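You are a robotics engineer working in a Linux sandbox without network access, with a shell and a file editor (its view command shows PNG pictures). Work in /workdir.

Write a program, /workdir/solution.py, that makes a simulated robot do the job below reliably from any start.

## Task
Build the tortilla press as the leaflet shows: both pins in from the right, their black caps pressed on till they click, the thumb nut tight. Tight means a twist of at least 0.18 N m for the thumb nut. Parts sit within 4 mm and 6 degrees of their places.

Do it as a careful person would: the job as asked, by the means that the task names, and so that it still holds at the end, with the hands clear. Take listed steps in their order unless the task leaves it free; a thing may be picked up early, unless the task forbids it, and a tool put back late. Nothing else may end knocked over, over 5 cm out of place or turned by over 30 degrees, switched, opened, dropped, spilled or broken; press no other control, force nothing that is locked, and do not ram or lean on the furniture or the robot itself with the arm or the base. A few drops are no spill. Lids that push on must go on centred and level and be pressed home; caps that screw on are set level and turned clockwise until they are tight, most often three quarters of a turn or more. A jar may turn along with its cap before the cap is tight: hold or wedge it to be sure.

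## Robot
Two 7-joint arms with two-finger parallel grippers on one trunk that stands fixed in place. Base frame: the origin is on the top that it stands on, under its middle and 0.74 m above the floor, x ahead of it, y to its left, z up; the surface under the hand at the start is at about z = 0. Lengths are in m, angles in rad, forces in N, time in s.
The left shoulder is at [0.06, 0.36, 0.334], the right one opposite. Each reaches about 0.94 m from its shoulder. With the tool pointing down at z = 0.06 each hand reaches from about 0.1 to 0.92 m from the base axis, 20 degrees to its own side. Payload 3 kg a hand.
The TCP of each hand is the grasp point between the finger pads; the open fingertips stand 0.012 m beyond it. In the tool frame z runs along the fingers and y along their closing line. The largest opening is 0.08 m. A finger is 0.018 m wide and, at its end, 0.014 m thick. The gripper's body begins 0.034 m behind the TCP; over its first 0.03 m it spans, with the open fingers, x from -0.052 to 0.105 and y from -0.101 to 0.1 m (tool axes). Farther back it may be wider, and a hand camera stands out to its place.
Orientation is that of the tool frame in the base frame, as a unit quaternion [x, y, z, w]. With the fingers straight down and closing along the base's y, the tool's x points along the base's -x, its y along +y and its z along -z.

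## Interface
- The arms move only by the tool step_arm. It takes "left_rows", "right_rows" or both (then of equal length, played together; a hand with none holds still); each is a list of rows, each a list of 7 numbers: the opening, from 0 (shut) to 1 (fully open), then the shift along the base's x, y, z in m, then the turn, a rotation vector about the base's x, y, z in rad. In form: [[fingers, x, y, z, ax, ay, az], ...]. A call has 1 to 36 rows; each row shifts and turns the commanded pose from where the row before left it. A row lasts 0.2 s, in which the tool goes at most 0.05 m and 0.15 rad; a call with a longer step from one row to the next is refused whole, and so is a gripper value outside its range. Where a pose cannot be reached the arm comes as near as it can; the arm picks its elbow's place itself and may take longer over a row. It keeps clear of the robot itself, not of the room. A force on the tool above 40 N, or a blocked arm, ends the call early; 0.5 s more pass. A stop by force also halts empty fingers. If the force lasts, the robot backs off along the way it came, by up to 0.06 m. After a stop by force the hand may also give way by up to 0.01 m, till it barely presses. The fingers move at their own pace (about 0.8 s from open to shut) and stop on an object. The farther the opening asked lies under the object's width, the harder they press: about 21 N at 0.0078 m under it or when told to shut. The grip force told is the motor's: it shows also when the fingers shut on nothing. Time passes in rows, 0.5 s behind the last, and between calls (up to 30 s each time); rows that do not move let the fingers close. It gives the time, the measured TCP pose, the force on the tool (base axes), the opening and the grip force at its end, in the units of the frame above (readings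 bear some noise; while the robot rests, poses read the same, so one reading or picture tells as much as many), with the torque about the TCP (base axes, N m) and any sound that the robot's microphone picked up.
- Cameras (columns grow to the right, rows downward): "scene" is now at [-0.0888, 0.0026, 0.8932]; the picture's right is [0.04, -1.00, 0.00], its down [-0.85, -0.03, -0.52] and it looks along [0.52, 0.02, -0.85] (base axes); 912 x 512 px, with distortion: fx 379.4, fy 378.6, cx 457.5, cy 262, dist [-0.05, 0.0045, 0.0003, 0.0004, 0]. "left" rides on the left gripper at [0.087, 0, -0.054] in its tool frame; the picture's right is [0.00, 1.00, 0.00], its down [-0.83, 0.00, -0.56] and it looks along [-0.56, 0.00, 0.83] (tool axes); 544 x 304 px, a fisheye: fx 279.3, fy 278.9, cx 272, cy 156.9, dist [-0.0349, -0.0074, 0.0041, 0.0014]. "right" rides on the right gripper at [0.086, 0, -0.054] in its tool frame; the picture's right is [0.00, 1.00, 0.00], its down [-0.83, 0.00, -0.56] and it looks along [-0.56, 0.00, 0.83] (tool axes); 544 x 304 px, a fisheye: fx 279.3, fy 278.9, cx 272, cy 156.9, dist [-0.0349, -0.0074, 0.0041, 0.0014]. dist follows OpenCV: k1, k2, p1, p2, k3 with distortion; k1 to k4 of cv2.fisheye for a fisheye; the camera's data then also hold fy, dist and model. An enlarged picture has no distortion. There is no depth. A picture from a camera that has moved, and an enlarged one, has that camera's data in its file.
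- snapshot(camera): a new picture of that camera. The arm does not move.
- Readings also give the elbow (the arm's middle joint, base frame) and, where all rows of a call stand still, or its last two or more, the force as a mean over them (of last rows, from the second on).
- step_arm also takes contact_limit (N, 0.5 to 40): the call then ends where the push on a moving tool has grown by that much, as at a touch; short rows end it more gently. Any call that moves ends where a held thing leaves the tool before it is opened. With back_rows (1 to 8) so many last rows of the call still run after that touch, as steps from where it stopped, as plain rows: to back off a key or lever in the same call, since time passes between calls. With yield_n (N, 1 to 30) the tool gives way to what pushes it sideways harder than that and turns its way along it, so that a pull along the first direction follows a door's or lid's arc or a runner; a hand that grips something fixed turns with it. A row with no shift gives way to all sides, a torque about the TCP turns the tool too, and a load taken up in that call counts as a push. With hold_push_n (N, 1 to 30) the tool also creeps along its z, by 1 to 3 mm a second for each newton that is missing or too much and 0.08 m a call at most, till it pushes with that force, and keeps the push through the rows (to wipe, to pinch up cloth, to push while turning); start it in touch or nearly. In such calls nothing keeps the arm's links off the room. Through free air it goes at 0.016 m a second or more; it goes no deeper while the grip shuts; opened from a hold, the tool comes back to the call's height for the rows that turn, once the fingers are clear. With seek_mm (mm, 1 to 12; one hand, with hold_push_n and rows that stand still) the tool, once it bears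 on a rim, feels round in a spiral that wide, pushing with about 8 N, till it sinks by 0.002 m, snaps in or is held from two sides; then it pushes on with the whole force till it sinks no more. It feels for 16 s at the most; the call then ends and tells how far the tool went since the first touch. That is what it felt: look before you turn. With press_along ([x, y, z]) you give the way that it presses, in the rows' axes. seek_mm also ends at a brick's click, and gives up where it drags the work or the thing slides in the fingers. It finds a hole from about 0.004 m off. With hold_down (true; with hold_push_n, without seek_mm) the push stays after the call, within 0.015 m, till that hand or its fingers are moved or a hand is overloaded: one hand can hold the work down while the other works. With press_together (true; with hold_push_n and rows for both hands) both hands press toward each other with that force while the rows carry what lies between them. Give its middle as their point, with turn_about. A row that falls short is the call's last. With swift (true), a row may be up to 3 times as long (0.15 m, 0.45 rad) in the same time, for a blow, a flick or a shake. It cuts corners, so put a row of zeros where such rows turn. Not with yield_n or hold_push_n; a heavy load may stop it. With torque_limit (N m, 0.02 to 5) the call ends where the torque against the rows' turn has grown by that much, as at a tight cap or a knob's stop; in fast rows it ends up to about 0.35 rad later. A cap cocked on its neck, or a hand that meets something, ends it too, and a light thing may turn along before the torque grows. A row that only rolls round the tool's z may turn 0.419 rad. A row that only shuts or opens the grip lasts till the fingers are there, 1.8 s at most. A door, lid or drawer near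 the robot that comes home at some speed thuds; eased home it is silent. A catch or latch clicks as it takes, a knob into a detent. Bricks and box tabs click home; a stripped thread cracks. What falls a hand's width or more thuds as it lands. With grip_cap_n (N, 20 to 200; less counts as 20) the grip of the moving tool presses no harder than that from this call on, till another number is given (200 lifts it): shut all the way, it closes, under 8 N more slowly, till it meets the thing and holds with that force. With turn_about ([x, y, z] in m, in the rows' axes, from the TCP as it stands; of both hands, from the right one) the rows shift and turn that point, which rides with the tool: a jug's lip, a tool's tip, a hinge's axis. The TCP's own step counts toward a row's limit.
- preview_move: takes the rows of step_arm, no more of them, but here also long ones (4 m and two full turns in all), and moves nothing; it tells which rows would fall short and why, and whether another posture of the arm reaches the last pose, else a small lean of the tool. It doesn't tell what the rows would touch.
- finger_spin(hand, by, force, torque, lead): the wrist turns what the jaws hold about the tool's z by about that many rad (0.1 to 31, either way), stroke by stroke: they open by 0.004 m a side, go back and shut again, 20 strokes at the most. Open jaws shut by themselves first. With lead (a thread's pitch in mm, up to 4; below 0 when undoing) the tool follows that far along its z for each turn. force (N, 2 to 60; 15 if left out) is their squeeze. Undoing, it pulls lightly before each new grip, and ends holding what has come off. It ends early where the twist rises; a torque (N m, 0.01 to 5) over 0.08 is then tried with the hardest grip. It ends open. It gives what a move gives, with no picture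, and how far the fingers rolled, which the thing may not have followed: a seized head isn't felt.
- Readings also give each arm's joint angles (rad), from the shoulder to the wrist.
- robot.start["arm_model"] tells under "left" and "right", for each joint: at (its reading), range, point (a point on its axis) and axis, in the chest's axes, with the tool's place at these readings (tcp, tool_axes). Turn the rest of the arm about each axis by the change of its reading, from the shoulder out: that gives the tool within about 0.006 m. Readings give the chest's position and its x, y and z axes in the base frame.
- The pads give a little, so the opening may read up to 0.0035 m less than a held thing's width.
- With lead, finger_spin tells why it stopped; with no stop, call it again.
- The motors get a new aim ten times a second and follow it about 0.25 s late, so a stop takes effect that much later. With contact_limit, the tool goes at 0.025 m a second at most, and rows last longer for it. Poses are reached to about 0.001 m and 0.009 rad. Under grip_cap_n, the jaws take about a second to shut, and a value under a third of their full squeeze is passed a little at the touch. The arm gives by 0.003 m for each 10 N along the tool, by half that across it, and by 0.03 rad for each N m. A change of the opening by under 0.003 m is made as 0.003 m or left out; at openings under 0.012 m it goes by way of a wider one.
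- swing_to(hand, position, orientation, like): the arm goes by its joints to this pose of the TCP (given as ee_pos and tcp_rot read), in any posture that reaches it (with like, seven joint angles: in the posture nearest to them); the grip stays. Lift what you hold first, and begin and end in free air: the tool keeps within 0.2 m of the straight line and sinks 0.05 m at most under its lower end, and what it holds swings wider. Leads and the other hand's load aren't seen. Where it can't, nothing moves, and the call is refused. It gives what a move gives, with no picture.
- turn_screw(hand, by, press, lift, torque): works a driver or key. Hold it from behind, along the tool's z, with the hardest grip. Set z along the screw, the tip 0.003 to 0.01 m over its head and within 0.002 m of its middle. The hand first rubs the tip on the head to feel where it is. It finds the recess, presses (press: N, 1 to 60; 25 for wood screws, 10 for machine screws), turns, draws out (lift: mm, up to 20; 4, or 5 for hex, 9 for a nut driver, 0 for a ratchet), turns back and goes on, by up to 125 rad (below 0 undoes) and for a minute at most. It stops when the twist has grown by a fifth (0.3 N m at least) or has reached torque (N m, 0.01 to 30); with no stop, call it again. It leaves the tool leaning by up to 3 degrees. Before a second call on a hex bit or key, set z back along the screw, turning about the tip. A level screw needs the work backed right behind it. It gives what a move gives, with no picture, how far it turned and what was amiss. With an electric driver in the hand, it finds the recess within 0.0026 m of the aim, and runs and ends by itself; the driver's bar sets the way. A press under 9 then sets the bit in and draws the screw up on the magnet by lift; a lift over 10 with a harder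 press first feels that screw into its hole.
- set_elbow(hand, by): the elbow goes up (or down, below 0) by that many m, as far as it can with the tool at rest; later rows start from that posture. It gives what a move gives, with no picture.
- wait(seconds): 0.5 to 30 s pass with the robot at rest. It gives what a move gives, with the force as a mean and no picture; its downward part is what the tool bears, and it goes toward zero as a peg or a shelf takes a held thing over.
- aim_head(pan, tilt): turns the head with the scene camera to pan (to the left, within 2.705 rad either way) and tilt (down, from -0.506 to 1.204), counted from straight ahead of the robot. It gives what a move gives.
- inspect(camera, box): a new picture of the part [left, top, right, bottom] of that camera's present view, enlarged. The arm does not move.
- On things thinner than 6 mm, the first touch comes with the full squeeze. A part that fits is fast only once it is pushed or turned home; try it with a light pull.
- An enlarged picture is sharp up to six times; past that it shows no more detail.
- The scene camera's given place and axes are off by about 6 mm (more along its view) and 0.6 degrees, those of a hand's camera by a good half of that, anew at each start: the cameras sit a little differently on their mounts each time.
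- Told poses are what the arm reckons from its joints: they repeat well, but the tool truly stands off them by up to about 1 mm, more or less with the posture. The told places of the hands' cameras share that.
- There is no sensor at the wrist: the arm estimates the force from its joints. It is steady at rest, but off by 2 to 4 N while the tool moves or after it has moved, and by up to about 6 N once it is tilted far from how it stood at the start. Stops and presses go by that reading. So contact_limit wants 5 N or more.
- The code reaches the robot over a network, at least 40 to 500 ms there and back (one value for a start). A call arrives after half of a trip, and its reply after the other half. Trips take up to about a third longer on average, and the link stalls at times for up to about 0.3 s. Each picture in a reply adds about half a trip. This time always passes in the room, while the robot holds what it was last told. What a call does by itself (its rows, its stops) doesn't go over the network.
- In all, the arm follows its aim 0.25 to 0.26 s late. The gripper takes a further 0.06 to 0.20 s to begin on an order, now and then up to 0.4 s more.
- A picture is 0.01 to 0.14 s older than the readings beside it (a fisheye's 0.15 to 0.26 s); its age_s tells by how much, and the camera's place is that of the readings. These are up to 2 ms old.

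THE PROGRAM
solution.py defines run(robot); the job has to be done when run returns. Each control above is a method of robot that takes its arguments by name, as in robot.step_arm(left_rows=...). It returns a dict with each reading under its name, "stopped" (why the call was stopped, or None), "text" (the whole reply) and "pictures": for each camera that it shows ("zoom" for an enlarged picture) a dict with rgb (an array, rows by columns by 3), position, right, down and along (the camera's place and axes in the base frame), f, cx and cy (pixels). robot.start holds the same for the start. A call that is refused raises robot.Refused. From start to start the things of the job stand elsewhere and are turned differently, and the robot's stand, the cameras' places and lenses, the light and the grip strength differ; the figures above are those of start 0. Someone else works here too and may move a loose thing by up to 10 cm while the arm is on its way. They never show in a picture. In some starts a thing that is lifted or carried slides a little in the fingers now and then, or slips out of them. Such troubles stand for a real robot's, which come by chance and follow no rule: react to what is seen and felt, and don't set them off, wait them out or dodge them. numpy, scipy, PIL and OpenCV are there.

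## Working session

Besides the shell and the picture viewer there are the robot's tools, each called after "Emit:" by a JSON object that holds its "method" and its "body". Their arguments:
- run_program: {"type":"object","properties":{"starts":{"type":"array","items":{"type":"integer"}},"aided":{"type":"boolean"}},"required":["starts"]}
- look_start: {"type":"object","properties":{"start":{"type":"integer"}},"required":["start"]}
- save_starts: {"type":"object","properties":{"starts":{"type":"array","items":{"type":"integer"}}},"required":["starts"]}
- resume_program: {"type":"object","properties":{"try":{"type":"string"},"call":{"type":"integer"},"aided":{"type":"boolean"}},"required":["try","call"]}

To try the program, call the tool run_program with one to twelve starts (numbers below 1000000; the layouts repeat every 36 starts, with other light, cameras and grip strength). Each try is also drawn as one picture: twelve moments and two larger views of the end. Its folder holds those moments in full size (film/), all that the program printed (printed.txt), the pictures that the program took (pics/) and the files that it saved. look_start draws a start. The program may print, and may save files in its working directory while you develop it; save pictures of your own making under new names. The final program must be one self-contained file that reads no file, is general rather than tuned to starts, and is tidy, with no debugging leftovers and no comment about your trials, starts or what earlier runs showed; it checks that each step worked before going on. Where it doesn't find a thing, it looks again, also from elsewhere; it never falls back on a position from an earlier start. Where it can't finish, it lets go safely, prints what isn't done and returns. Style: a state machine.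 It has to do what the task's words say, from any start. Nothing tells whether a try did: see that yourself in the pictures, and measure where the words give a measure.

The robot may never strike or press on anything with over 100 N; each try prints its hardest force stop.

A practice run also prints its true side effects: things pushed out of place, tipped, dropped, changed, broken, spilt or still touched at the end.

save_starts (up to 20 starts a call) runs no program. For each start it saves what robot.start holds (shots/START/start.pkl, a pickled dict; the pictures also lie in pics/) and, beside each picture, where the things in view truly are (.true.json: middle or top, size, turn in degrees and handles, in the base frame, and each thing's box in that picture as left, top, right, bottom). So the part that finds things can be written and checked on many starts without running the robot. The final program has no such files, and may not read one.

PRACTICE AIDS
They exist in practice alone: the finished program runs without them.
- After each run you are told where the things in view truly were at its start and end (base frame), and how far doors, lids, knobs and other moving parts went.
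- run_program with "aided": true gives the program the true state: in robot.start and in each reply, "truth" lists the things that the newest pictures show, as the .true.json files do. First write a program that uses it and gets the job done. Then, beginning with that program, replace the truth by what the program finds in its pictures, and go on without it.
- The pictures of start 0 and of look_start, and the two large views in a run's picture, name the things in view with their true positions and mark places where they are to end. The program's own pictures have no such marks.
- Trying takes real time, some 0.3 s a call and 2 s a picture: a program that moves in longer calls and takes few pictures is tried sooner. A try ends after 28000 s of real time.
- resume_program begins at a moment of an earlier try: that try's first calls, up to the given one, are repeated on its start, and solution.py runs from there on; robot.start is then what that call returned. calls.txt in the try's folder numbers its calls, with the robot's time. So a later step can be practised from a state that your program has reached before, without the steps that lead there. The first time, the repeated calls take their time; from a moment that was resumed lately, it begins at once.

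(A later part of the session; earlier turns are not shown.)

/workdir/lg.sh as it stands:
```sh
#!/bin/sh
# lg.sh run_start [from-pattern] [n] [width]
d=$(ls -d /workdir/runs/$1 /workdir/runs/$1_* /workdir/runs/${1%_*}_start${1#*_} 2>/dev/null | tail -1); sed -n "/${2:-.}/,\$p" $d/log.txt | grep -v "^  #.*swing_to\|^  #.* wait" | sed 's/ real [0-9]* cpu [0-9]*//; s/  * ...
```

```bash
cd /workdir; grep -n "STOP" runs/035_start1/log.txt | head -40 | cut -c1-200; echo; grep -n -B14 -A6 "40 N\|overload" runs/035_start1/log.txt | cut -c1-260 | head -70
```

```text
94:  #116 t166 r 7r [  0.    0.  -22.8] {'contact_limit': 8} -> [581.5  92.9  49.9] F[ 0.  -0.2  2.6] w25.5 G34 STOP
125:  #139 t197 r 7r [  0.    0.  -22.3] {'contact_limit': 8} -> [582.  -44.2  66.4] F[0.4 0.  1.8] w23.6 G34 STOP
127:  #140 t199 r 9r [  0.    0.  -16.5] {'contact_limit': 12} -> [581.2 -43.9  65.3] F[-0.2 -1.1  2.3] w23.6 G34 STOP
129:  #141 t202 r 2r [0. 0. 0.] {'press_along': [0.0005365309783221756, -0.000505369423192748, -0.9999997283680909], 'hold_push_n': 12, 'seek_mm': 4} -> [581.1 -44.6  49.6] F[-1.5 -1.3  2.1] w23.6 G34
298:  #269 t402 r 7r [  0.    0.  -22.9] {'contact_limit': 8} -> [488.7  61.1 107.7] F[-0.7 -0.6  1.7] w8.7 G34 STOP
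334:  #294 t442 r 7r [  0.    0.  -22.4] {'contact_limit': 8} -> [488.  -15.3  93. ] F[ 1.1 -1.7  3.4] w9.1 G34 STOP
356:  #311 t484 l 6r [  0.   0. -10.] {'contact_limit': 5} -> [397.9 141.4  34. ] F[-1.1  1.2  1.8] w0.0 G26 STOP
359:  #313 t486 l 9r [35.  0.  0.] {'contact_limit': 12} -> [409.7 140.8  32.4] F[-1.4  1.9 -0.4] w0.0 G26 STOP
390:  #341 t541 l 6r [  0.   0. -10.] {'contact_limit': 5} -> [401.5 127.4  26.8] F[-1.3  1.6  0.9] w0.0 G27 STOP
393:  #343 t543 l 9r [35.  0.  0.] {'contact_limit': 12} -> [404.8 127.6  26.7] F[-1.6  1.4  3.4] w0.0 G26 STOP
408:  #356 t567 l 6r [  0.   0. -10.] {'contact_limit': 5} -> [409.  126.9  26.7] F[-0.7  1.4  3.5] w0.0 G26 STOP
448:  #390 t623 l 7r [  0.    0.  -22.6] {'contact_limit': 8} -> [488.6 -24.7  93.5] F[-0.2  2.   1.2] w27.4 G34 STOP
588:  #493 t810 l 1r [0. 0. 0.]  -> [210.  278.5  30.1] F[-0.5  1.5  0.1] w25.1 G34 STOP

575-   confirm cap of the short pin 0.66 0.73/0.46/0.4 0.74/0.45/0.4 off [ 0.1  0.4 -1.3] [-0.   0.   2.2]
576-== #483 tick_off [cap of the short pin] real 909 cpu 171
577-== #483 choose [red grip] real 909 cpu 171
578-   plan red grip [204.1 273.3  15. ] 50s left 7.1 g 1.6 (0, 1, 50, 0) pick 3.9/60 place 0.7/50 askew 
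579-== #483 approach [red grip] real 958 cpu 217
580-  #484 t797 r swing_to  -> [ 419.7 -360.7  419.6] F[-1.2  0.   0.8] w33.8 
581-  #486 t800 l 1r [0. 0. 0.]  -> [382.6 102.9 145.2] F[-1.   1.8  0.2] w46.0 
582-  #487 t802 l swing_to  -> [251.  311.2  58. ] F[-0.4  1.  -0.6] w46.0 
583-   resight red grip True 0.72 d [ 0.  -0.4  0.1] [-0. -0.  0.] at [204.1 272.9  15.1] [-0.  0.  1.]
584-  #490 t806 l 6r [-20.4 -16.7 -14.7]  -> [230.5 294.4  43.5] F[-0.6  2.1  0.5] w46.0 
585-   resight red grip True 0.73 d [-0.   0.1  0.1] [ 0. -0.  0.] at [204.  273.   15.2] [-0. -0.  1.]
586-== #491 grasp [red grip] real 979 cpu 218
587-  #492 t809 l 4r [-20.5 -16.1 -14.6] {'contact_limit': 8} -> [210.3 278.3  29.3] F[-0.6  1.4  0.6] w46.0 
588-  #493 t810 l 1r [0. 0. 0.]  -> [210.  278.5  30.1] F[-0.5  1.5  0.1] w25.1 G34 STOP
589:      stopped in row 1 (left hand): the force on the tool passed its limit at 40 N (the readings are from after the stop); the commanded pose is now the measured one
590-  #494 t812 l 5r [ 0.  0. 44.]  -> [210.1 277.7  73.9] F[-0.9  0.6  0.3] w25.1 G34 
591-== #494 carry [red grip] real 983 cpu 218
592-   load True 0.69 d [ 4.3  0.3 -3.2] [  0.1 -11.3   0.1]
593-  #496 t816 l swing_to  -> [593.6  32.5 219.5] F[-1.6  0.8  0.2] w24.7 G34 
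594-== #497 line_up [red grip] real 989 cpu 219
595-   load True 0.84 d [-0.   0.2 -0. ] [-0.1 -0.2 -0.5]
```

```bash
cd /workdir && ./lg.sh 035_30 "choose .pressure block" 70 220
```

```text
== #314 choose [pressure block]
 plan block [222.6 349.6 7. ] 11s None
== #314 search [pressure block]
 resight block True 0.96 d [0.2 -0.7 0.1] [0. 0. 0.] at [222.8 348.9 7.1] [0. -0. 1.]
== #322 choose [pressure block]
 plan block [222.8 348.9 7.1] 21s None
== #322 drag [pressure block]
 #323 t601 l 1r [0. 0. 0.] -> [295.8 275. 162. ] F[-0.3 1.8 2.7] w0.0 G16 
 #327 t612 l 6r [0. 0. -40.] -> [222.9 348.7 32.2] F[-0.4 0.2 2.6] w0.0 G16 
 #328 t615 l 6r [0. 0. -10.] {'contact_limit': 5} -> [223.3 348.7 22.1] F[-0.6 -0.4 3. ] w0.0 G16 
 #329 t616 l 1r [0. 0. -2.] -> [223.3 348.9 20.1] F[-0.7 -0.3 3. ] w0.0 G16 
 #330 t618 l 9r [35. 0. 0.] {'contact_limit': 12} -> [258. 349. 19.8] F[-1.5 -0.1 1.2] w0.0 G16 
 #331 t620 l 6r [0.1 0.1 60. ] -> [257.8 348.6 79.9] F[0.7 0.4 0.1] w0.0 G16 
== #331 search [pressure block]
 resight block False 0.96 d [0. 0. 0.] [0. 0. 0.] at [257.8 348.9 7.1] [0. -0. 1.]
 find 0s MISSING ['block'] leads
 find 2s MISSING ['block'] leads block 0.41 [204 397 31] block 0.34 [204 397 24] block 0.33 [214 403 42]
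 find 0s MISSING ['block'] leads
 find 1s block 0.82 [155 369 7] 
== #348 choose [pressure block]
 plan block [155. 368.6 7.3] 2s None
== #348 drag [pressure block]
PRINT Trouble: there is no way to take the pressure block
== #348 recover [pressure block]
== #348 search [pressure block]
 resight block True 0.95 d [0.2 -0.5 -0.3] [-0.2 0.4 0.2] at [155.2 368.1 7. ] [0. -0. 1.]
== #354 choose [pressure block]
 plan block [155.2 368.1 7. ] 1s None
== #354 drag [pressure block]
PRINT Trouble: there is no way to take the pressure block
== #354 recover [pressure block]
== #354 search [pressure block]
 resight block True 0.95 d [-0.2 -0.1 0. ] [-0. 0. 0.] at [155. 368. 7.] [0. 0. 1.]
== #360 choose [pressure block]
 plan block [155. 368. 7.] 1s None
== #360 drag [pressure block]
PRINT Trouble: there is no way to take the pressure block
== #360 recover [pressure block]
== #360 search [pressure block]
 resight block True 0.93 d [-0. 0.2 0.1] [-0. 0. 0.1] at [155. 368.1 7.1] [0. 0. 1.]
== #366 choose [pressure block]
 plan block [155. 368.1 7.1] 2s None
== #366 drag [pressure block]
PRINT Trouble: there is no way to take the pressure block
== #366 recover [pressure block]
== #366 search [pressure block]
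 resight block True 0.95 d [0.4 0. 0. ] [0. 0. -0.] at [155.3 368.2 7.2] [0. 0. 1.]
== #372 choose [pressure block]
 plan block [155.3 368.2 7.2] 1s None
== #372 drag [pressure block]
PRINT Trouble: there is no way to take the pressure block
== #372 recover [pressure block]
== #372 give_up [pressure block]
== #372 finish [pressure block]
== #374 end built 9
```

```bash
cd /workdir && ls runs/035_start30/ runs/035_start30/film | head -40; sed -n 314,335p runs/035_start30/calls.txt | cut -c1-200; cat src/70_grasps.py
```

```text
runs/035_start30/:
calls.txt
ck
film
film.png
fits
log.txt
ov
pics
printed.txt
solution.py

runs/035_start30/film:
00_0s.png
01_26s.png
02_53s.png
03_110s.png
04_139s.png
05_175s.png
06_218s.png
07_270s.png
08_339s.png
09_453s.png
10_576s.png
11_709s.png
314 561.0 s inspect
315 575.9 s swing_to
316 577.5 s wait
317 582.9 s swing_to
318 584.5 s wait
319 584.9 s inspect
320 586.9 s swing_to
321 588.5 s wait
322 588.9 s inspect
323 601.1 s step_arm
324 605.3 s swing_to
325 608.7 s swing_to
326 610.3 s wait
327 612.5 s step_arm
328 614.6 s step_arm
329 615.6 s step_arm
330 618.2 s step_arm
331 620.3 s step_arm
332 625.8 s swing_to
333 627.5 s wait
334 627.8 s inspect
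335 633.4 s swing_to


# ---------------------------------------------------------------- planning how to take and to place

PAD_MIDDLE = 3.5 * MM
PAD = np.mgrid[-7.5:8, 0:1, -3.5:11].reshape(3, -1).T * MM
HAND_CORNERS = np.concatenate(HAND.hulls + [FINGER.hulls[0] * (1, 0, 1)])
HAND_PROBES = np.concatenate(HAND.hulls + [HAND.skin[::17, 0]])
FINGER_PROBES = np.concatenate(FINGER.hulls)
LENS = 0.087, 0, -0.054
HOVER = 60 * MM
RISE = 40 * MM
GOOD_GAP = 18 * MM
LAY_BY_COST, EASY_COST, FAIR_COST, DEAD_END = 1.5, 4.5, 12, 50
DRAG = 35 * MM

Grasp = namedtuple('Grasp', 'tool width cost family')
Visit = namedtuple('Visit', 'cost tool opening empty loaded')
Plan = namedtuple('Plan', 'cost arm grasp origin pick site place')


class Site(namedtuple('Site', 'pose way run tilt askew', defaults=(-Z, 4 * MM, 92 * DEG, 0.0))):
    """Where a thing is taken or put: it comes in along `way` over the last `run`, and the hand may lean by `tilt`
    at the most. A thing that lies `askew` to that pose by some angle is turned into it by the closing fingers."""

    @property
    def entry(self):
        return frame(-self.way * self.run)

    @property
    def above(self):
        return frame(Z * RISE) @ self.entry

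    def mouth(self, kind):
        """Where the thing's leading end is as it begins to go in."""
        lead = (kind.corners @ self.pose[:3, :3].T @ self.way).max()
        return self.pose[:3, 3] + self.way * (lead - self.run)


def backed(tool, length):
    """The tool pose drawn back along the fingers."""
    return tool @ frame(-Z * length)


def tool_axes(closing, approach):
    return np.array([np.cross(closing, approach), closing, approach]).T


@cache
def grasps_of(kind, spares):
    """Every way to take such a thing: the tool's pose in its frame, its width there, and a demerit."""
    grasps = []
    for number, hold in enumerate(hold for hold in kind.holds if spares or not hold.spare):
        signs = (1,) if kind.turned or len(kind.twins) > 1 and not hold.axis[2] else (1, -1)
        pitches = (0,) if kind.turned and hold.axis[2] else range(0, 360, 10)
        length = np.linalg.norm(hold.slide)
        slides = np.linspace(-1, 1, 2 * int(np.ceil(length / (12 * MM))) + 1) * (length > 0)
        for sign, pitch, slide, depth in itertools.product(signs, pitches, slides, np.arange(0, 10, 1.5) * MM):
            closing = sign * hold.axis
            approach = turn(closing * pitch * DEG) @ (-X if closing[2] else -Z)
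            tool = frame(hold.aim + slide * hold.slide - (PAD_MIDDLE + depth) * approach, tool_axes(closing, approach))
            touch = PAD[hold.covers(apply(tool, PAD))]
            span = np.linalg.norm(np.ptp(touch, axis=0)) if len(touch) else 0
            if span > 6.5 * MM:
                crowding = max(1 - kind.shape.solids.distances(apply(tool, [LENS])).min() / (30 * MM), 0)
                cost = 2 * max(1 - span / (15 * MM), 0) + depth / (16 * MM) + slide ** 2 * length / (50 * MM)
                cost += 3 * crowding + hold.spare
                grasps.append(Grasp(tool, hold.width, cost, (number, sign, pitch, round(slide * length / 0.03))))
    tools, solids = np.array([grasp.tool for grasp in grasps]), kind.shape.solids
    clear = HAND.cloud.gaps(tools, solids, GOOD_GAP) > 4 * MM
    for finger in range(2):
        poses = np.array([grasp.tool @ finger_poses(grasp.width + 2 * MM)[finger] for grasp in grasps])
        clear &= FINGER.cloud.gaps(poses, solids, MM) > 0.5 * MM
    return [grasp for grasp, ok in zip(grasps, clear) if ok]


def presses_of(kind):
    """Ways to set the edge of the shut fingertips against the upper end of a turned thing."""
    end = frame(Z * kind.corners[:, 2].max())
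    return [Grasp(end @ frame(rotation=tool_axes(side * Y, turn(Y * lean * DEG) @ X)) @ placed(-9 * side, 0, -12),
                  0.0, abs(lean - 30) / 20, (lean, side)) for lean in (20, 30, 40, 50) for side in (1, -1)]


def least_gaps(shape, paths, solids):
    """For each of several paths (columns) the least room round the shape at any of their poses (rows)."""
    paths = np.array(paths)
    return shape.cloud.gaps(paths.reshape(-1, 4, 4), solids, GOOD_GAP).reshape(paths.shape[:2]).min(0)


class Field:
    """Rough distances to some solids, laid out round a point for quick lookups."""

    PITCH, SIZE = 3 * MM, np.array([150, 150, 100])

    def __init__(self, solids, point):
        self.low = np.r_[point[:2] - self.PITCH * self.SIZE[:2] / 2, -2 * self.PITCH]
        self.distances = np.full(self.SIZE, GOOD_GAP, np.float32)
        for i, (pose, half) in enumerate(zip(solids.poses, solids.halves)):
            reach = np.abs(pose[:3, :3]) @ half + GOOD_GAP
            box = tuple(slice(a, b + 1) for a, b in zip(*self.cells(pose[:3, 3] + np.array([-reach, reach]))))
            points = np.moveaxis(np.mgrid[box], 0, -1) * self.PITCH + self.low
            near = solids.pick([i]).distances(points.reshape(-1, 3)).reshape(points.shape[:3])
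            self.distances[box] = np.minimum(self.distances[box], near)

    def cells(self, points):
        return np.clip((points - self.low) / self.PITCH + 0.5, 0, self.SIZE - 1).astype(np.int32)

    def gaps(self, poses, probes):
        """The least distance of the probes (shared, or a set for each pose) at each pose."""
        cells = self.cells(probes @ poses[:, :3, :3].transpose(0, 2, 1) + poses[:, None, :3, 3])
        return self.distances[cells[..., 0], cells[..., 1], cells[..., 2]].min(1)


class Access:
    """How a hand can stand at a site, for each grasp (rows) and each equal turn of the thing (columns).

    The other arm counts as parked unless its solids are given; `leeway` is taken off the room that is asked for."""

    def __init__(self, cell, thing, site, grasps, beside=None, leeway=0.0):
        self.cell, self.site, self.grasps, self.beside, self.leeway = cell, site, grasps, beside, leeway
        self.room, self.mouth = cell.world.obstacles(thing), site.mouth(thing.kind)
        self.turns = thing.kind.levelled(site.pose) @ thing.kind.symmetries
        self.holds = np.array([grasp.tool for grasp in grasps])
        self.visits, self.refusals = {}, Counter()

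    @cached_property
    def leans(self):
        """What the lean of the hand costs; infinite where it's too much or the hand is under the table."""
        heights = (self.turns[:, 2] @ self.holds).reshape(-1, 4)
        tilts = np.arccos(np.clip(-heights[:, 2], -1, 1))
        lowest = (heights[:, :3] @ HAND_CORNERS.T).min(1) + heights[:, 3]
        possible = (tilts < self.site.tilt) & (lowest > 0.5 * MM - self.leeway)
        return np.where(possible, 0.7 * tilts ** 2 + 2 * np.abs(heights[:, 1]), np.inf).reshape(len(self.holds), -1)

    @cached_property
    def hopes(self):
        """Rough costs: those of the lean and of the room round the hand."""
        field = Field(Solids.join([self.room] + [arm.model.keep_out for arm in self.cell.arms]), self.site.pose[:3, 3])
        hopes = self.leans.copy()
        for index, grasp in enumerate(self.grasps):
            possible = np.isfinite(hopes[index])
            if possible.any():
                tools = self.turns[possible] @ grasp.tool
                fingers = np.concatenate([apply(pose, FINGER_PROBES) for pose in finger_poses(grasp.width + 4 * MM)])
                palm = field.gaps(tools, HAND_PROBES)
                free = (palm > -self.leeway) & (field.gaps(tools, fingers) > -MM - self.leeway)
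                hopes[index, possible] += np.where(free, self.palm_cost(palm), np.inf)
        return hopes

    @staticmethod
    def palm_cost(gaps):
        return 1.2 * (1 - gaps / GOOD_GAP) + 1.5 * np.maximum(1 - gaps / (6 * MM), 0)

    def visit(self, arm, index):
        """The best way for this arm to stand there with that grasp, or None."""
        family = arm, self.grasps[index].family
        if (arm, index) not in self.visits and self.refusals[family] < 4:
            tools, costs, openings = self.fitting(arm, index)
            visit = self.visits[arm, index] = self.reaching(arm, tools, costs, openings) if len(tools) else None
            self.refusals[family] += 0 if visit else 2 if len(tools) else 0.5
        return self.visits.get((arm, index))

    def best(self, arm):
        """The best way for this arm to stand there with any of the grasps, or None."""
        visits = [visit._replace(cost=visit.cost + grasp.cost) for index, grasp in enumerate(self.grasps)
                  for visit in [self.visit(arm, index)] if visit]
        return min(visits, key=lambda visit: visit.cost, default=None)

    def obstacles(self, arm):
        return Solids.join([self.room, self.beside or arm.other.parked])

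    def fitting(self, arm, index):
        """The tool poses for that grasp in which the hand has room to come and go, their costs and openings."""
        grasp, site = self.grasps[index], self.site
        chosen = np.argsort(self.hopes[index])[:min(np.isfinite(self.hopes[index]).sum(), 24)]
        chosen = chosen[arm.model.may_reach(self.turns[chosen] @ grasp.tool)]
        tools, costs = self.turns[chosen] @ grasp.tool, self.leans[index, chosen]
        for shunned in self.cell.shunned:
            costs = costs + 3 * ((np.linalg.norm(tools[:, :3, 3] - shunned[:3, 3], axis=1) < 25 * MM)
                                 & (np.einsum('nij,ij->n', tools[:, :3, :3], shunned[:3, :3]) > 2.8))
        solids = Solids.join([self.obstacles(arm), arm.model.keep_out])
        empty = [backed(tools, HOVER * share) for share in (0, 0.2, 0.5, 1)]
        loaded = [(frame() + site.entry) / 2 @ tools, site.entry @ tools,
                  (site.entry + site.above) / 2 @ tools, site.above @ tools]
        palm = least_gaps(HAND, empty + loaded, solids)
        shut = least_gaps(FINGER, [path @ finger for path in loaded for finger in finger_poses(grasp.width)], solids)
        openings = grasp.width + (np.array([16, 10, 6]) + 15 * site.askew) * MM * (grasp.width > 0)
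        gaps = np.array([least_gaps(FINGER, [path @ finger for path in empty[:3] for finger in finger_poses(opening)],
                                    solids) for opening in openings])
        free = (np.minimum(gaps, shut) > 0.8 * MM - self.leeway) & (palm > 1.8 * MM - self.leeway)
        tight = np.where(free, np.maximum(1 - gaps / (4 * MM), 0), np.inf) + [[0], [0.2], [0.6]]
        keep = free.any(0)
        return tools[keep], (costs + self.palm_cost(palm) + tight.min(0))[keep], openings[tight.argmin(0)][keep]

    def reaching(self, arm, tools, costs, openings):
        """The best of the tool poses that the arm can reach and come to, or None."""
        room, above = self.obstacles(arm), self.site.above @ tools
        postures, strains = arm.postures(tools, room)
        ends = []
        for poses in (backed(tools, HOVER), above):
            end, reached = arm.model.solve(poses, postures, 8)
            strains = np.maximum(strains, np.where(reached, arm.strain(end, room), np.inf))
            ends.append(end)
        costs = costs + strains + [not arm.camera.sees(pose, self.mouth, room) for pose in above]
        best = costs.argmin()
        if np.isinf(costs[best]):
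            return None
        return Visit(costs[best], tools[best], openings[best], ends[0][best], ends[1][best])


def plan_transfer(start, end):
    """The best grasp that serves at both sites, or None."""
    grasps, best, found = start.grasps, None, 0
    hopes = [grasp.cost for grasp in grasps] + start.hopes.min(1) + end.hopes.min(1)
    arms = start.cell.arms_for((start.site.pose + end.site.pose)[:3, 3] / 2)
    for index in np.argsort(hopes):
        if np.isinf(hopes[index]) or best and (found > 8 or hopes[index] > best.cost - 0.5):
            break
        for arm in arms:
            pick = start.visit(arm, index)
            place = pick and end.visit(arm, index)
            if place:
                plan = Plan(grasps[index].cost + pick.cost + place.cost, arm, grasps[index],
                            start.site, pick, end.site, place)
                best, found = min(best or plan, plan, key=lambda p: p.cost), found + 1
                if plan.cost < hopes[index] + 1.5:
                    break
    return best


def free_spots(world, thing, radius):
    """Level places with room for a thing of that radius: on each surface the best toward either side."""
    others = [other for other in world.things if other is not thing]
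    rims = np.concatenate([apply(other.pose, other.shape.edges[:, 0]) for other in others])
    skin = np.concatenate([apply(other.pose, other.shape.skin[:, 0]) for other in others])
    grid = np.mgrid[0.34:0.7:0.005, -0.3:0.3:0.005, 0:1].reshape(3, -1).T
    solids = Solids.join([other.solids for other in others])
    tops = solids.poses[:, 2, 3] + solids.halves[:, 2]
    covered = (np.abs(solids.local(grid)[..., :2]) < solids.halves[:, None, :2]).all(2)
    firm = (solids.poses[:, 2, 2] > 0.999) & (solids.halves[:, :2].min(1) > 14.5 * MM)
    grid[:, 2] = (covered * (tops * firm)[:, None]).max(0)
    for seat in world.seats(TALL_POST) + world.seats(DOWEL):
        grid = grid[np.linalg.norm(grid[:, :2] - seat[:2, 3], axis=1) > 0.04]
    spots = {}
    for level in np.unique(grid[grid[:, 2] < 0.08, 2]):
        points = grid[grid[:, 2] == level]
        rim, wall = (cKDTree(things[:, :2]).query(points[:, :2])[0]
                     for things in (rims[rims[:, 2] > level - MM], skin[skin[:, 2] > level + 2 * MM]))
        for side in (-1, 1):
            merits = np.minimum(wall, 0.07) - 0.3 * np.linalg.norm(points[:, :2] - (0.5, 0.2 * side), axis=1)
            merits[(rim < min(radius + 4 * MM, 0.05)) | (wall < radius + 12 * MM)] = -np.inf
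            if np.isfinite(merits.max()):
                spots[level, merits.argmax()] = points[merits.argmax()]
    return list(spots.values())


def lay_bys(world, thing):
    """Sites where the thing could be put down for a while."""
    kind = thing.kind
    for up in kind.rests:
        rolls = kind.turned and not up[2]
        radius = np.linalg.norm(np.cross(kind.corners, up), axis=1).max() + 15 * MM * rolls
        for spot in free_spots(world, thing, radius):
            if np.linalg.norm(spot[:2] - thing.position[:2]) > 20 * MM:
                for yaw in (0,) if kind.turned and up[2] else (0, 90, 180, 270):
                    yield Site(kind.resting(up, spot, yaw * DEG))


def origin_of(world, thing):
    """The site where a thing lies; out of a seat it has to be drawn some way."""
    base = world.base.pose
    for step in STEPS:
        if step.kind is thing.kind and distance(base @ step.seat, thing.pose) < 12 * MM:
            return Site(thing.pose, base[:3, :3] @ step.way, step.run + 4 * MM)
    seated = any(distance(seat, thing.pose) < 20 * MM for seat in world.seats(thing.kind))
    return Site(thing.pose, run=22 * MM) if seated else Site(thing.pose)


def skewed_origins(world, thing):
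    """Sites at which the closing fingers would turn the thing: laid flat if it leans, tipped if it's small."""
    origin, kind, up = origin_of(world, thing), thing.kind, thing.pose[2, :3]
    face = np.round(up / np.abs(up).max() * 0.6)
    if not kind.turned and 8 * DEG < angle_between(face, up) < 30 * DEG:
        yield origin._replace(pose=thing.pose @ frame(rotation=turn_onto(face, up)), askew=angle_between(face, up))
    if kind.radius < 35 * MM and origin.run < 5 * MM:
        top = frame(thing.position + Z * max(thing.corners[:, 2].max() - thing.position[2] - 5 * MM, 0))
        for angle, heading in itertools.product(np.array([14, 28]) * DEG, np.arange(0, 360, 45) * DEG):
            tipping = top @ spin(turn(Z * heading) @ X, angle) @ inverse(top)
            yield origin._replace(pose=tipping @ thing.pose, askew=angle)


def plan_drag(cell, thing):
    """How shut fingertips, set on top of a thing, can draw it out of a tight spot; None if there's no way."""
    pose, skin = thing.kind.levelled(thing.pose), apply(thing.pose, thing.shape.skin[:, 0])
    solids = cell.world.solids(thing)
    tops = solids.poses[:, 2, 3] + (np.abs(solids.poses[:, 2, :3]) * solids.halves).sum(1)
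    under = (solids.distances(skin - 2 * MM * Z).min(1) < -MM) & (tops < thing.position[2])
    walls = solids.pick((tops > skin[:, 2].min() + 3 * MM) & ~under)
    ways = np.array([turn(Z * angle * DEG) @ X for angle in range(0, 360, 15)])
    gaps = np.array([thing.shape.cloud.gaps(np.array([shifted(thing.pose, way * DRAG * share) for way in ways]),
                                            walls, DRAG) for share in (0, 0.2, 0.6, 1)])
    merits = gaps.sum(0) + cell.random.uniform(0, 5 * MM, len(ways))
    merits -= np.maximum(np.abs(thing.position[:2] + DRAG * ways[:, :2] - (0.48, 0)) - (0.2, 0.42), 0).sum(1)
    central = np.linalg.norm(skin[:, :2] - thing.position[:2], axis=1) < 12 * MM
    top = np.r_[thing.position[:2], skin[central, 2].max() + 12 * MM]
    for index in np.argsort(-merits)[:6]:
        if gaps[:, index].min() > min(gaps[0, index], 0) - MM:
            way = ways[index]
            touches = [Grasp(inverse(pose) @ frame(top + way * aside * MM, turn(Z * yaw * DEG) @ turn(Y * np.pi)),
                             0.0, aside / 8, (yaw, aside)) for yaw in range(0, 360, 15) for aside in (0, 4, 7)]
            access = Access(cell, thing, Site(shifted(pose, way * DRAG), way, DRAG, 20 * DEG), touches)
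            for arm in cell.arms_for(thing.position):
                if visit := access.best(arm):
                    return arm, visit, way * DRAG
    return None


def plan_from(cell, thing, origin, site, beside, spares):
    """How to bring the thing to the site, or else to a lay-by from where it's easier; None if there's no way."""
    grasps = grasps_of(thing.kind, spares)
    demerits = np.array([grasp.cost for grasp in grasps])
    start, end = Access(cell, thing, origin, grasps), Access(cell, thing, site, grasps, beside)
    best = plan_transfer(start, end)
    if best and best.cost < EASY_COST or np.isinf(start.hopes).all():
        return best

    def hope(stop):
        return sum((demerits + stop.leans.min(1) + access.hopes.min(1)).min() for access in (start, end))

    stops = [Access(cell, thing, lay_by, grasps) for lay_by in lay_bys(cell.world, thing)]
    found = 0
    for stop in sorted(stops, key=hope):
        if found > 3 or hope(stop) + LAY_BY_COST >= (best.cost if best else np.inf):
            break
        first = plan_transfer(start, stop)
        second = first and plan_transfer(stop, end)
        if first:
            cost = max(first.cost, second.cost) + 0.3 * min(first.cost, second.cost) if second else first.cost + DEAD_END
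            plan = first._replace(cost=cost + LAY_BY_COST)
            best, found = min(best or plan, plan, key=lambda p: p.cost), found + bool(second)
    return best


def plan_move(cell, thing, site, beside=None):
    """The best way to bring the thing to the site, with unusual grasps only where the usual ones won't do."""
    origin, best = origin_of(cell.world, thing), None
    options = [(origin, False), (origin, True), *((skewed, False) for skewed in skewed_origins(cell.world, thing))]
    for start, spares in options:
        if best and best.cost < FAIR_COST:
            break
        if plan := plan_from(cell, thing, start, site, beside, spares):
            plan = plan._replace(cost=plan.cost + 4 * start.askew)
            best = min(best or plan, plan, key=lambda p: p.cost)
    return best
```

View /workdir/runs/035_start30/film.png

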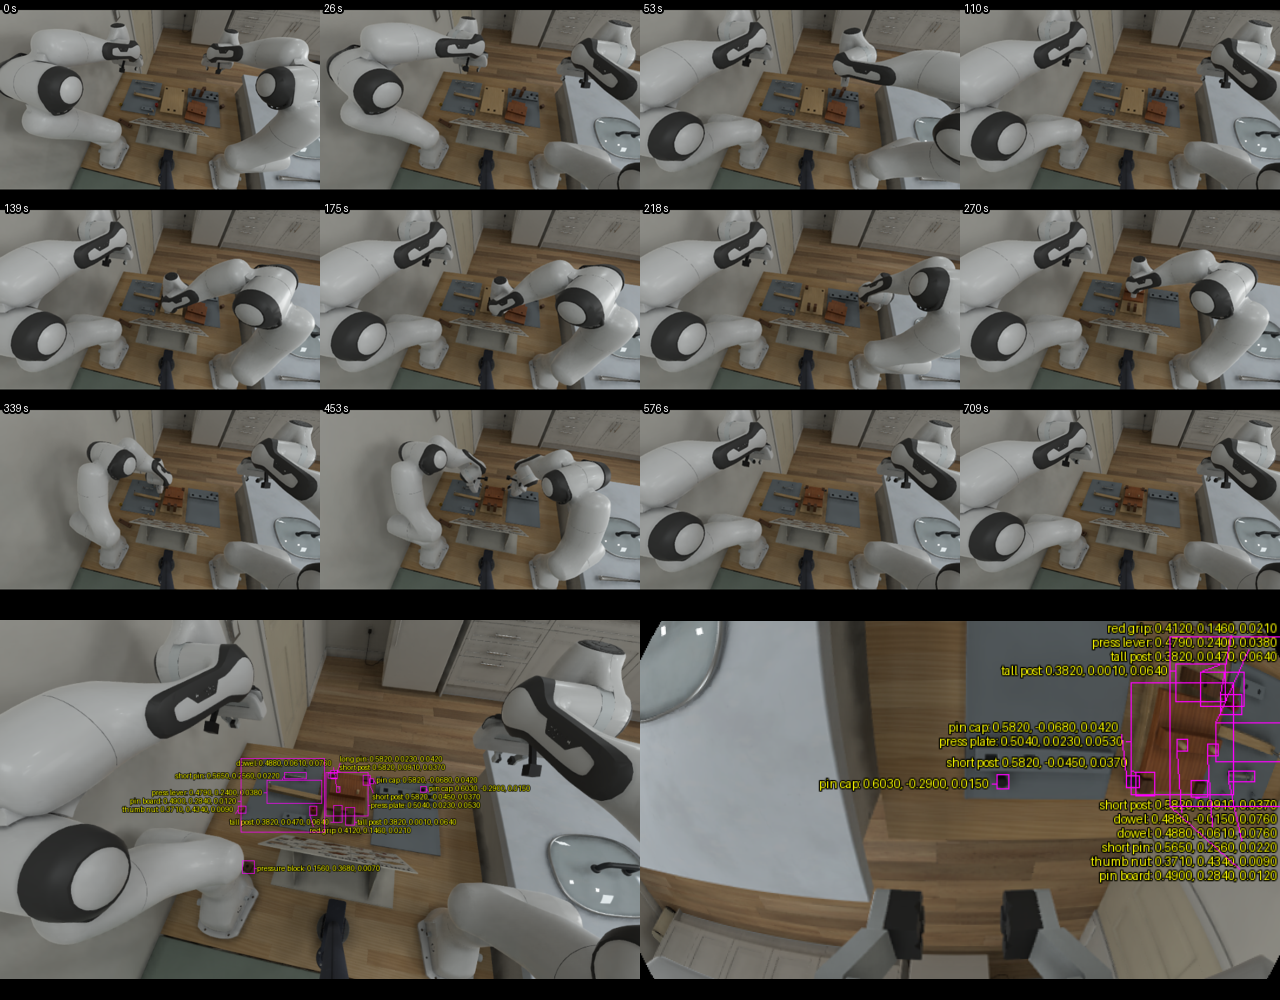

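```bash
cd /workdir && cat runs/035_start30/printed.txt | tail -12; grep -n "#31[4-9] \|#32[0-9] \|#33[0-5] " runs/035_start30/log.txt | cut -c1-200; cat src/60_motion.py
```

```text
Trouble: there is no way to take the pressure block
Trouble: there is no way to take the pressure block
Trouble: there is no way to take the pressure block
Trouble: there is no way to take the pressure block
Trouble: there is no way to take the pressure block
built 9
355:== #314 tick_off [right dowel] real 701 cpu 148
356:== #314 choose [pressure block] real 701 cpu 148
358:== #314 search [pressure block] real 712 cpu 158
359:  #315 t576 r swing_to  -> [ 419.6 -360.2  420.4] F[0.  1.8 1.2] w25.9 
360:  #317 t583 l swing_to  -> [326.6 348.8 162.7] F[0.3 1.6 0.5] w26.2 
361:  #320 t587 l swing_to  -> [295.6 275.  162.1] F[0.  1.7 2.7] w26.2 
363:== #322 choose [pressure block] real 727 cpu 159
365:== #322 drag [pressure block] real 748 cpu 168
366:  #323 t601 l 1r [0. 0. 0.]  -> [295.8 275.  162. ] F[-0.3  1.8  2.7] w0.0 G16 
367:  #324 t605 l swing_to  -> [344.5  91.4 214.5] F[1.1 0.8 1. ] w0.0 G16 
368:  #325 t609 l swing_to  -> [222.8 348.9  72.2] F[ 1.3 -0.1  1. ] w0.0 G16 
369:  #327 t612 l 6r [  0.   0. -40.]  -> [222.9 348.7  32.2] F[-0.4  0.2  2.6] w0.0 G16 
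370:  #328 t615 l 6r [  0.   0. -10.] {'contact_limit': 5} -> [223.3 348.7  22.1] F[-0.6 -0.4  3. ] w0.0 G16 
371:  #329 t616 l 1r [ 0.  0. -2.]  -> [223.3 348.9  20.1] F[-0.7 -0.3  3. ] w0.0 G16 
372:  #330 t618 l 9r [35.  0.  0.] {'contact_limit': 12} -> [258.  349.   19.8] F[-1.5 -0.1  1.2] w0.0 G16 
373:  #331 t620 l 6r [ 0.1  0.1 60. ]  -> [257.8 348.6  79.9] F[0.7 0.4 0.1] w0.0 G16 
374:== #331 search [pressure block] real 764 cpu 170
375:  #332 t626 l swing_to  -> [362.2 348.9 162. ] F[ 0.1 -0.7  0.6] w0.0 G15 
376:  #335 t633 l swing_to  -> [294.1 349.3 191.1] F[0.2 0.  0.6] w0.0 G16 


# ---------------------------------------------------------------- cameras and arms

FULL_OPENING = 0.08
ROW_DIGITS = 4
ROOMY = 30 * MM
PALE_WOOD = 0.16, -0.31, 4.72
SEEDS = np.array([(0, 0.2, 0, 2, 0, 1, 0)] * 2 + [(-0.64 * side, 0.2, 0.8 * side, 2, 0, 1, 0) for side in (1, -1)]
                 + [(0, 0.3, 0, 2.8, 2.6 * side, 0.1, 0) for side in (1, -1)])
Load = namedtuple('Load', 'thing grasp down')


class Trouble(Exception):
    """A step did not work out as meant."""


class Refusal(Trouble):
    """The robot would not make a move."""


class Camera:
    """One of the robot's cameras, with the estimate of how it truly sits."""

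    def __init__(self, name, picture, carrier, shift, rotation):
        self.name, self.fisheye = name, picture.get('model') == 'fisheye'
        self.lens = np.array([[picture['f'], 0, picture['cx']], [0, picture['fy'], picture['cy']], [0, 0, 1]])
        self.dist, self.size = np.array(picture['dist']), np.array(picture['rgb'].shape[1::-1])
        self.seat = inverse(carrier) @ told_pose(picture)
        self.mount = Estimate(shift=(shift, shift, 2 * shift), rotation=rotation)
        self.white = np.array(PALE_WOOD, np.float32)

    def pose(self, carrier):
        return carrier @ self.seat @ self.mount.pose

    def pixels(self, carrier, points):
        local = apply(inverse(self.pose(carrier)), points)
        local[:, 2] = np.maximum(local[:, 2], 0.3 * np.linalg.norm(local, axis=1))
        project = cv2.fisheye.projectPoints if self.fisheye else cv2.projectPoints
        return project(local[:, None], np.zeros(3), np.zeros(3), self.lens, self.dist)[0][:, 0]

    def sees(self, carrier, point, screen):
        pixel = self.pixels(carrier, point[None])[0]
        inside = (np.abs(pixel - self.size / 2) < self.size / 2 - 8).all()
        return inside and not screen.hide(point[None], self.pose(carrier)[:3, 3])[0]

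    def box(self, carrier, points):
        """The part of the picture that holds the points, or that is nearest to them."""
        pixels = np.clip(self.pixels(carrier, points), 0, self.size)
        half = np.maximum(np.ptp(pixels, axis=0) / 2, self.size / 14)
        middle = np.clip((pixels.min(0) + pixels.max(0)) / 2, half, self.size - half)
        return np.r_[middle - half, middle + half].tolist()


class Arm:
    """One arm: its readings, its motions and the planning of free paths."""

    def __init__(self, cell, name):
        self.cell, self.name = cell, name
        start = cell.readings
        chest = frame(start['chest position'], Rotation.from_matrix(np.array(start['chest axes']).T).as_matrix())
        self.model = Kinematics(start['arm_model'][name], chest)
        self.side = np.sign(self.model.points[0, 1])
        self.camera = Camera(name, start['pictures'][name], self.pose, 2.5 * MM, 0.35 * DEG)
        self.aim, self.opening, self.load, self.exits = self.pose, FULL_OPENING, None, []
        self.berth = frame((0.42, 0.36 * self.side, 0.42), turn(np.pi * Y))
        self.berth_posture = self.postures(self.berth[None], ENVELOPE)[0][0]
        self.parked = self.solids_at(self.berth_posture, self.berth, FULL_OPENING)

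    def reading(self, key):
        return np.array(self.cell.readings[f'{self.name}_{key}'])

    @property
    def pose(self):
        return frame(self.reading('ee_pos'), Rotation.from_quat(self.reading('tcp_rot')).as_matrix())

    @property
    def posture(self):
        return self.reading('joint angles')

    @property
    def width(self):
        return float(self.reading('gripper_width'))

    @property
    def empty(self):
        """Whether the fingers have shut on nothing."""
        return self.width < 2.5 * MM

    @property
    def force(self):
        return self.reading('ft_force')

    @property
    def twist(self):
        return self.reading('wrist_torque')[2]

    @property
    def other(self):
        return next(arm for arm in self.cell.arms if arm is not self)

    @property
    def solids(self):
        return self.solids_at(self.posture, self.pose, self.width)

    def solids_at(self, posture, pose, width):
        balls = self.model.balls(posture)[0]
        links = Solids([frame(b) for b in balls], np.repeat(self.model.radii, 3), np.ones(len(balls)))
        return Solids.join([links, self.model.column, hand_solids(width).moved(pose)])

    # -------- moving

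    def command(self, control, **arguments):
        """Call one of the robot's controls; tells why it stopped early, if it did."""
        try:
            self.cell.readings = reply = getattr(self.cell.robot, control)(**arguments)
        except self.cell.robot.Refused as refusal:
            raise Refusal(f'{control} was refused: {refusal}') from None
        self.cell.sounds += str(reply.get('heard', ''))
        for arm in self.cell.arms:
            if arm.load:
                arm.load.thing.pose = arm.pose @ arm.load.grasp
        if reply['stopped']:
            self.other.aim = self.other.pose
        return reply['stopped']

    def move(self, goal, pace=30 * MM, settle=0, **options):
        """Go straight to the goal, by at most `pace` a row; tells why it stopped early, if it did."""
        start, step = self.aim, step_between(self.aim, goal)
        count = int(np.ceil(max(np.linalg.norm(step[:3]) / pace, np.linalg.norm(step[3:]) / 0.12, 1)))
        track = np.round(np.linspace(0, step, count + 1), ROW_DIGITS)
        steps = [*np.diff(track, axis=0), *np.zeros((settle, 6))]
        for first in range(0, len(steps), 36):
            stopped = self.command('step_arm', **self.rows(steps[first:first + 36]), **options)
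            if stopped:
                way = unit(step[:3])
                on_line = frame(start[:3, 3] + way * (step_between(start, self.pose)[:3] @ way), self.pose[:3, :3])
                self.aim = on_line if "on the row's line" in self.cell.readings['text'] else self.pose
                return stopped
        self.aim = nudged(start, track[-1])
        return None

    def rows(self, steps):
        return {f'{self.name}_rows': [[self.opening / FULL_OPENING, *map(float, step)] for step in steps]}

    def feel_in(self, way, push):
        """Feel round for the hole that the load has missed, and push it in."""
        self.command('step_arm', **self.rows(np.zeros((2, 6))), press_along=way.tolist(), hold_push_n=push, seek_mm=4)
        self.aim = self.pose

    def go(self, goal, pace=30 * MM, settle=4):
        """Go straight to the goal through what should be free air."""
        stopped = self.move(goal, pace, settle)
        if stopped or distance(self.pose, goal) > 5 * MM:
            self.aim = self.pose
            raise Trouble(f'the {self.name} hand fell short: {stopped}')

    def withdraw(self):
        """Go back to free air by the way that was noted on going in."""
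        while self.exits:
            self.go(self.exits.pop(0), pace=15 * MM, settle=0 if self.exits else 2)

    def grip(self, opening):
        self.opening = float(np.clip(opening, 0, FULL_OPENING))
        return self.move(self.aim)

    def swing(self, posture, pose):
        stopped = self.command('swing_to', hand=self.name, position=pose[:3, 3].tolist(), like=posture.tolist(),
                               orientation=Rotation.from_matrix(pose[:3, :3]).as_quat().tolist())
        self.aim = self.pose if stopped else pose
        if stopped:
            raise Trouble(f'the {self.name} arm was stopped on its way: {stopped}')

    def travel(self, posture, pose):
        """Take the tool to a pose in a given posture, round whatever is in the way.
        A swing that is refused is cut in two; if a short one is, that posture is shunned."""
        refused, stops = [], self.route(posture, [])
        while stops:
            try:
                self.swing(stops[0], self.model.poses(stops[0])[0] if stops[1:] else pose)
                stops.pop(0)
            except Refusal:
                if np.abs(self.posture - stops[0]).max() > 0.25:
                    stops.insert(0, (self.posture + stops[0]) / 2)
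                elif stops[1:] and len(refused) < 6:
                    refused.append(stops[0])
                    stops = self.route(posture, refused)
                else:
                    raise
        self.command('wait', seconds=0.8)

    def hold(self, thing):
        """Note how the thing sits in the fingers, and which way gravity pulls it there."""
        self.load = Load(thing, inverse(self.pose) @ thing.pose, -self.pose[2, :3])

    # -------- planning

    def obstacles(self, *ignored):
        held = [self.load.thing] if self.load else []
        return Solids.join([self.cell.world.obstacles(*ignored, *held), self.other.solids])

    def link_gaps(self, postures, solids):
        balls = self.model.balls(postures)
        distances = solids.distances(balls.reshape(-1, 3)).min(0).reshape(balls.shape[:2])
        return (distances - self.model.radii).min(1)

    def hand_gaps(self, poses, solids, width, reach=ROOMY):
        """The room left round the hand's body, and round its fingers."""
        solids = Solids.join([solids, self.model.keep_out])
        fingers = [FINGER.cloud.gaps(poses @ finger, solids, reach) for finger in finger_poses(width)]
        return HAND.cloud.gaps(poses, solids, reach), np.minimum(*fingers)

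    def gaps(self, postures, solids):
        """The room left round the whole arm and its load."""
        poses = self.model.poses(postures)
        gaps = [self.link_gaps(postures, solids), *self.hand_gaps(poses, solids, self.width)]
        if self.load:
            gaps.append(self.load.thing.shape.cloud.gaps(poses @ self.load.grasp, solids, ROOMY))
        return np.min(gaps, 0)

    def strain(self, postures, solids):
        """How awkward postures are; infinite where a link comes too near to something."""
        model = self.model
        slack = np.minimum(postures - model.low, model.high - postures)
        cramped = (np.maximum(0.4 - slack, 0) ** 2).sum(1) * 10
        stretched = np.maximum(0.9 - postures[:, 3], 0) * 3
        gaps = self.link_gaps(postures, solids)
        costs = cramped + stretched + 0.2 * postures[:, 2] ** 2 + np.maximum(1 - gaps / (1.5 * ROOMY), 0) * 2
        return np.where(gaps > 12 * MM, costs + 0.05 * np.abs(postures - self.posture).sum(1), np.inf)

    def postures(self, poses, solids):
        """The least awkward posture for each pose, and its strain."""
        model = self.model
        reach = poses[:, :3, 3] - 0.2 * poses[:, :3, 2] - model.points[0]
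        heading = np.arctan2(reach[:, 1], reach[:, 0])
        count = len(SEEDS) - 2 * (np.linalg.norm(reach[:, :2], axis=1).min() > 0.36)
        seeds = np.tile(SEEDS[:count], (len(poses), 1, 1))
        seeds[..., 0] += heading[:, None] * model.axes[0, 2]
        seeds, goals = seeds.reshape(-1, 7), np.repeat(poses, count, 0)
        seeds[:, 6] = model.middle[6]
        tools = model.poses(seeds)
        twist = Rotation.from_matrix(tools[:, :3, :3].transpose(0, 2, 1) @ goals[:, :3, :3]).as_quat(canonical=True)
        roll = 2 * np.arctan2(twist[:, 2], twist[:, 3])
        roll[1::count] -= 2 * np.pi * np.sign(roll[1::count])
        seeds[:, 6] += np.clip(roll, -2.6, 2.6) * np.sign(model.axes[6] @ model.tool[:3, 2])
        postures, reached = model.solve(goals, seeds, 20)
        costs = np.where(reached, self.strain(postures, solids), np.inf).reshape(-1, count)
        return postures.reshape(-1, count, 7)[np.arange(len(poses)), costs.argmin(1)], costs.min(1)

    def route(self, goal, refused):
        """The postures to swing through on the way to the goal posture, keeping off the refused ones."""
        solids = self.obstacles()
        ends = np.array([self.posture, goal])

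        def passable(pair, gaps):
            track = np.linspace(*pair, 40)
            return (all(np.abs(track - posture).max(1).min() > 0.9 * min(np.abs(ends - posture).max(1).min(), 0.3)
                        for posture in refused) and self.can_swing(*pair, solids, *gaps))

        if passable(ends, self.gaps(ends, solids)):
            return [goal]
        random = self.cell.random
        blend = np.repeat([0, 0.3, 0.5, 0.7, 1], 4)[:, None]
        seeds = ends[0] * (1 - blend) + ends[1] * blend
        poses = self.model.poses(seeds)
        poses[:, 2, 3] += np.tile([0.05, 0.11, 0.2, 0.32], 5)
        nodes = np.concatenate([ends, self.model.solve(poses, seeds)[0]])
        blocked = set()
        for spread in (0.15, 0.3, 0.5, 0.7):
            gaps = self.gaps(nodes, solids)
            lengths = 0.7 + np.abs(nodes[:, None] - nodes[None]).max(2)
            usable = (gaps > 10 * MM) | (np.arange(len(nodes)) < 2)
            lengths[~usable] = lengths[:, ~usable] = np.inf
            for i, j in blocked:
                lengths[i, j] = lengths[j, i] = np.inf
            free = set()
            for _ in range(60):
                before = dijkstra(lengths, indices=1, return_predecessors=True)[1]
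                if before[0] < 0:
                    break
                path = [0]
                while path[-1] != 1:
                    path.append(before[path[-1]])
                for i, j in zip(path, path[1:]):
                    if (i, j) not in free and not passable(nodes[[i, j]], gaps[[i, j]]):
                        blocked.add((i, j))
                        lengths[i, j] = lengths[j, i] = np.inf
                        break
                    free.add((i, j))
                else:
                    return list(nodes[path[1:]])
            more = nodes[random.integers(len(nodes), size=40)] + random.normal(0, spread, (40, 7))
            nodes = np.concatenate([nodes, np.clip(more, self.model.low + 0.2, self.model.high - 0.2)])
        raise Trouble(f'no free way for the {self.name} arm')

    def can_swing(self, start, end, solids, start_gap, end_gap):
        blend = np.linspace(0, 1, 3 + int(np.abs(end - start).max() / 0.025))[:, None]
        postures = start + blend * (end - start)
        track = self.model.poses(postures)[:, :3, 3]
        straight = track[0] + blend * (track[-1] - track[0])
        if np.linalg.norm(track - straight, axis=1).max() > 0.15 or track[:, 2].min() < straight[:, 2].min() - 0.03:
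            return False
        needed = np.full(len(blend), 18 * MM)
        for posture, gap in ((start, start_gap), (end, end_gap)):
            needed = np.minimum(needed, min(gap, 0.8 * gap) - 1.5 * MM + 0.04 * np.abs(postures - posture).max(1))
        return all((self.gaps(postures[k::4], solids) >= needed[k::4]).all() for k in (2, 0, 1, 3) if k < len(blend))

    # -------- looking

    def stand_to_see(self, point, range_, heading=None, slant=25 * DEG, ignored=(), earlier=()):
        """Put the camera at that range from the point, looking at it along the heading (seen from above),
        at the slant from upright and from another side than the earlier views, as nearly as the room allows;
        tells whether there was a way."""
        yaws, slants = (g.ravel() for g in np.meshgrid(np.arange(0, 360, 22.5) * DEG, np.array([5, 20, 35, 50]) * DEG))
        sight = turn(-28 * DEG * Y) @ Z
        poses = np.array([frame(point, turn(Z * yaw) @ turn(Y * (np.pi + 28 * DEG - s)))
                          @ frame(-range_ * sight - self.camera.seat[:3, 3]) for yaw, s in zip(yaws, slants)])
        eyes = self.camera.pose(poses)[:, :3, 3]
        solids = self.obstacles()
        postures, costs = self.postures(poses, solids)
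        costs += 3 * np.abs(slants - slant)
        if heading is not None:
            costs += 4 * (1 - np.cos(yaws - heading))
        for view in earlier:
            costs += 3 * np.exp(-(angle_between(eyes - point, view.eye - point) / (30 * DEG)) ** 2)
        screen = self.obstacles(*ignored)
        target = point + 12 * MM * np.array([X, -X, Y, -Y, Z]) + 5 * MM * Z
        costs += [3 * screen.hide(target, eye).mean() for eye in eyes]
        costs[self.gaps(postures, solids) < 20 * MM] = np.inf
        for best in np.argsort(costs)[:4]:
            if np.isfinite(costs[best]):
                try:
                    self.travel(postures[best], poses[best])
                    return True
                except Trouble as trouble:
                    print('Another viewpoint is tried:', trouble)
        return False

    def park(self):
        if np.abs(step_between(self.pose, self.berth)).max() > 0.02:
            self.travel(self.berth_posture, self.berth)

    def look(self, points, stance=None):
        return self.cell.look(self.camera, self.pose, points, stance)


class Cell:
    """The robot, its cameras and what it knows of the table."""

    def __init__(self, robot):
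        self.robot, self.readings, self.sounds = robot, robot.start, ''
        self.world, self.random, self.shunned = World(), np.random.default_rng(0), []
        self.head = Camera('scene', robot.start['pictures']['scene'], np.eye(4), 5 * MM, 0.6 * DEG)
        self.arms = self.left, self.right = Arm(self, 'left'), Arm(self, 'right')
        self.head_stance = Estimate(shift=LOCKED, rotation=LOCKED)

    def arms_for(self, point):
        """Both arms, the one on the point's side first."""
        return sorted(self.arms, key=lambda arm: -arm.side * point[1])

    def park(self):
        for arm in sorted(self.arms, key=lambda arm: -arm.pose[2, 3]):
            arm.park()

    def squeeze(self, shift):
        """Shift the right hand by that much, and the left one against it."""
        rows = {}
        for arm, share in ((self.left, -shift), (self.right, shift)):
            rows.update(arm.rows([np.r_[share, 0, 0, 0], np.zeros(6), np.zeros(6)]))
            arm.aim = shifted(arm.aim, share)
        return self.right.command('step_arm', **rows)

    def look(self, camera, carrier, points, stance=None):
        """An enlarged picture that holds the points."""
        picture = self.robot.inspect(camera=camera.name, box=camera.box(carrier, points))['pictures']['zoom']
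        view = View(picture, camera, carrier, stance or Estimate())
        robot = Solids.join([arm.solids for arm in self.arms]).grown(8 * MM * (camera is self.head))
        view.screen = robot.pick(robot.distances(view.eye[None])[:, 0] > 12 * MM)
        return view
```

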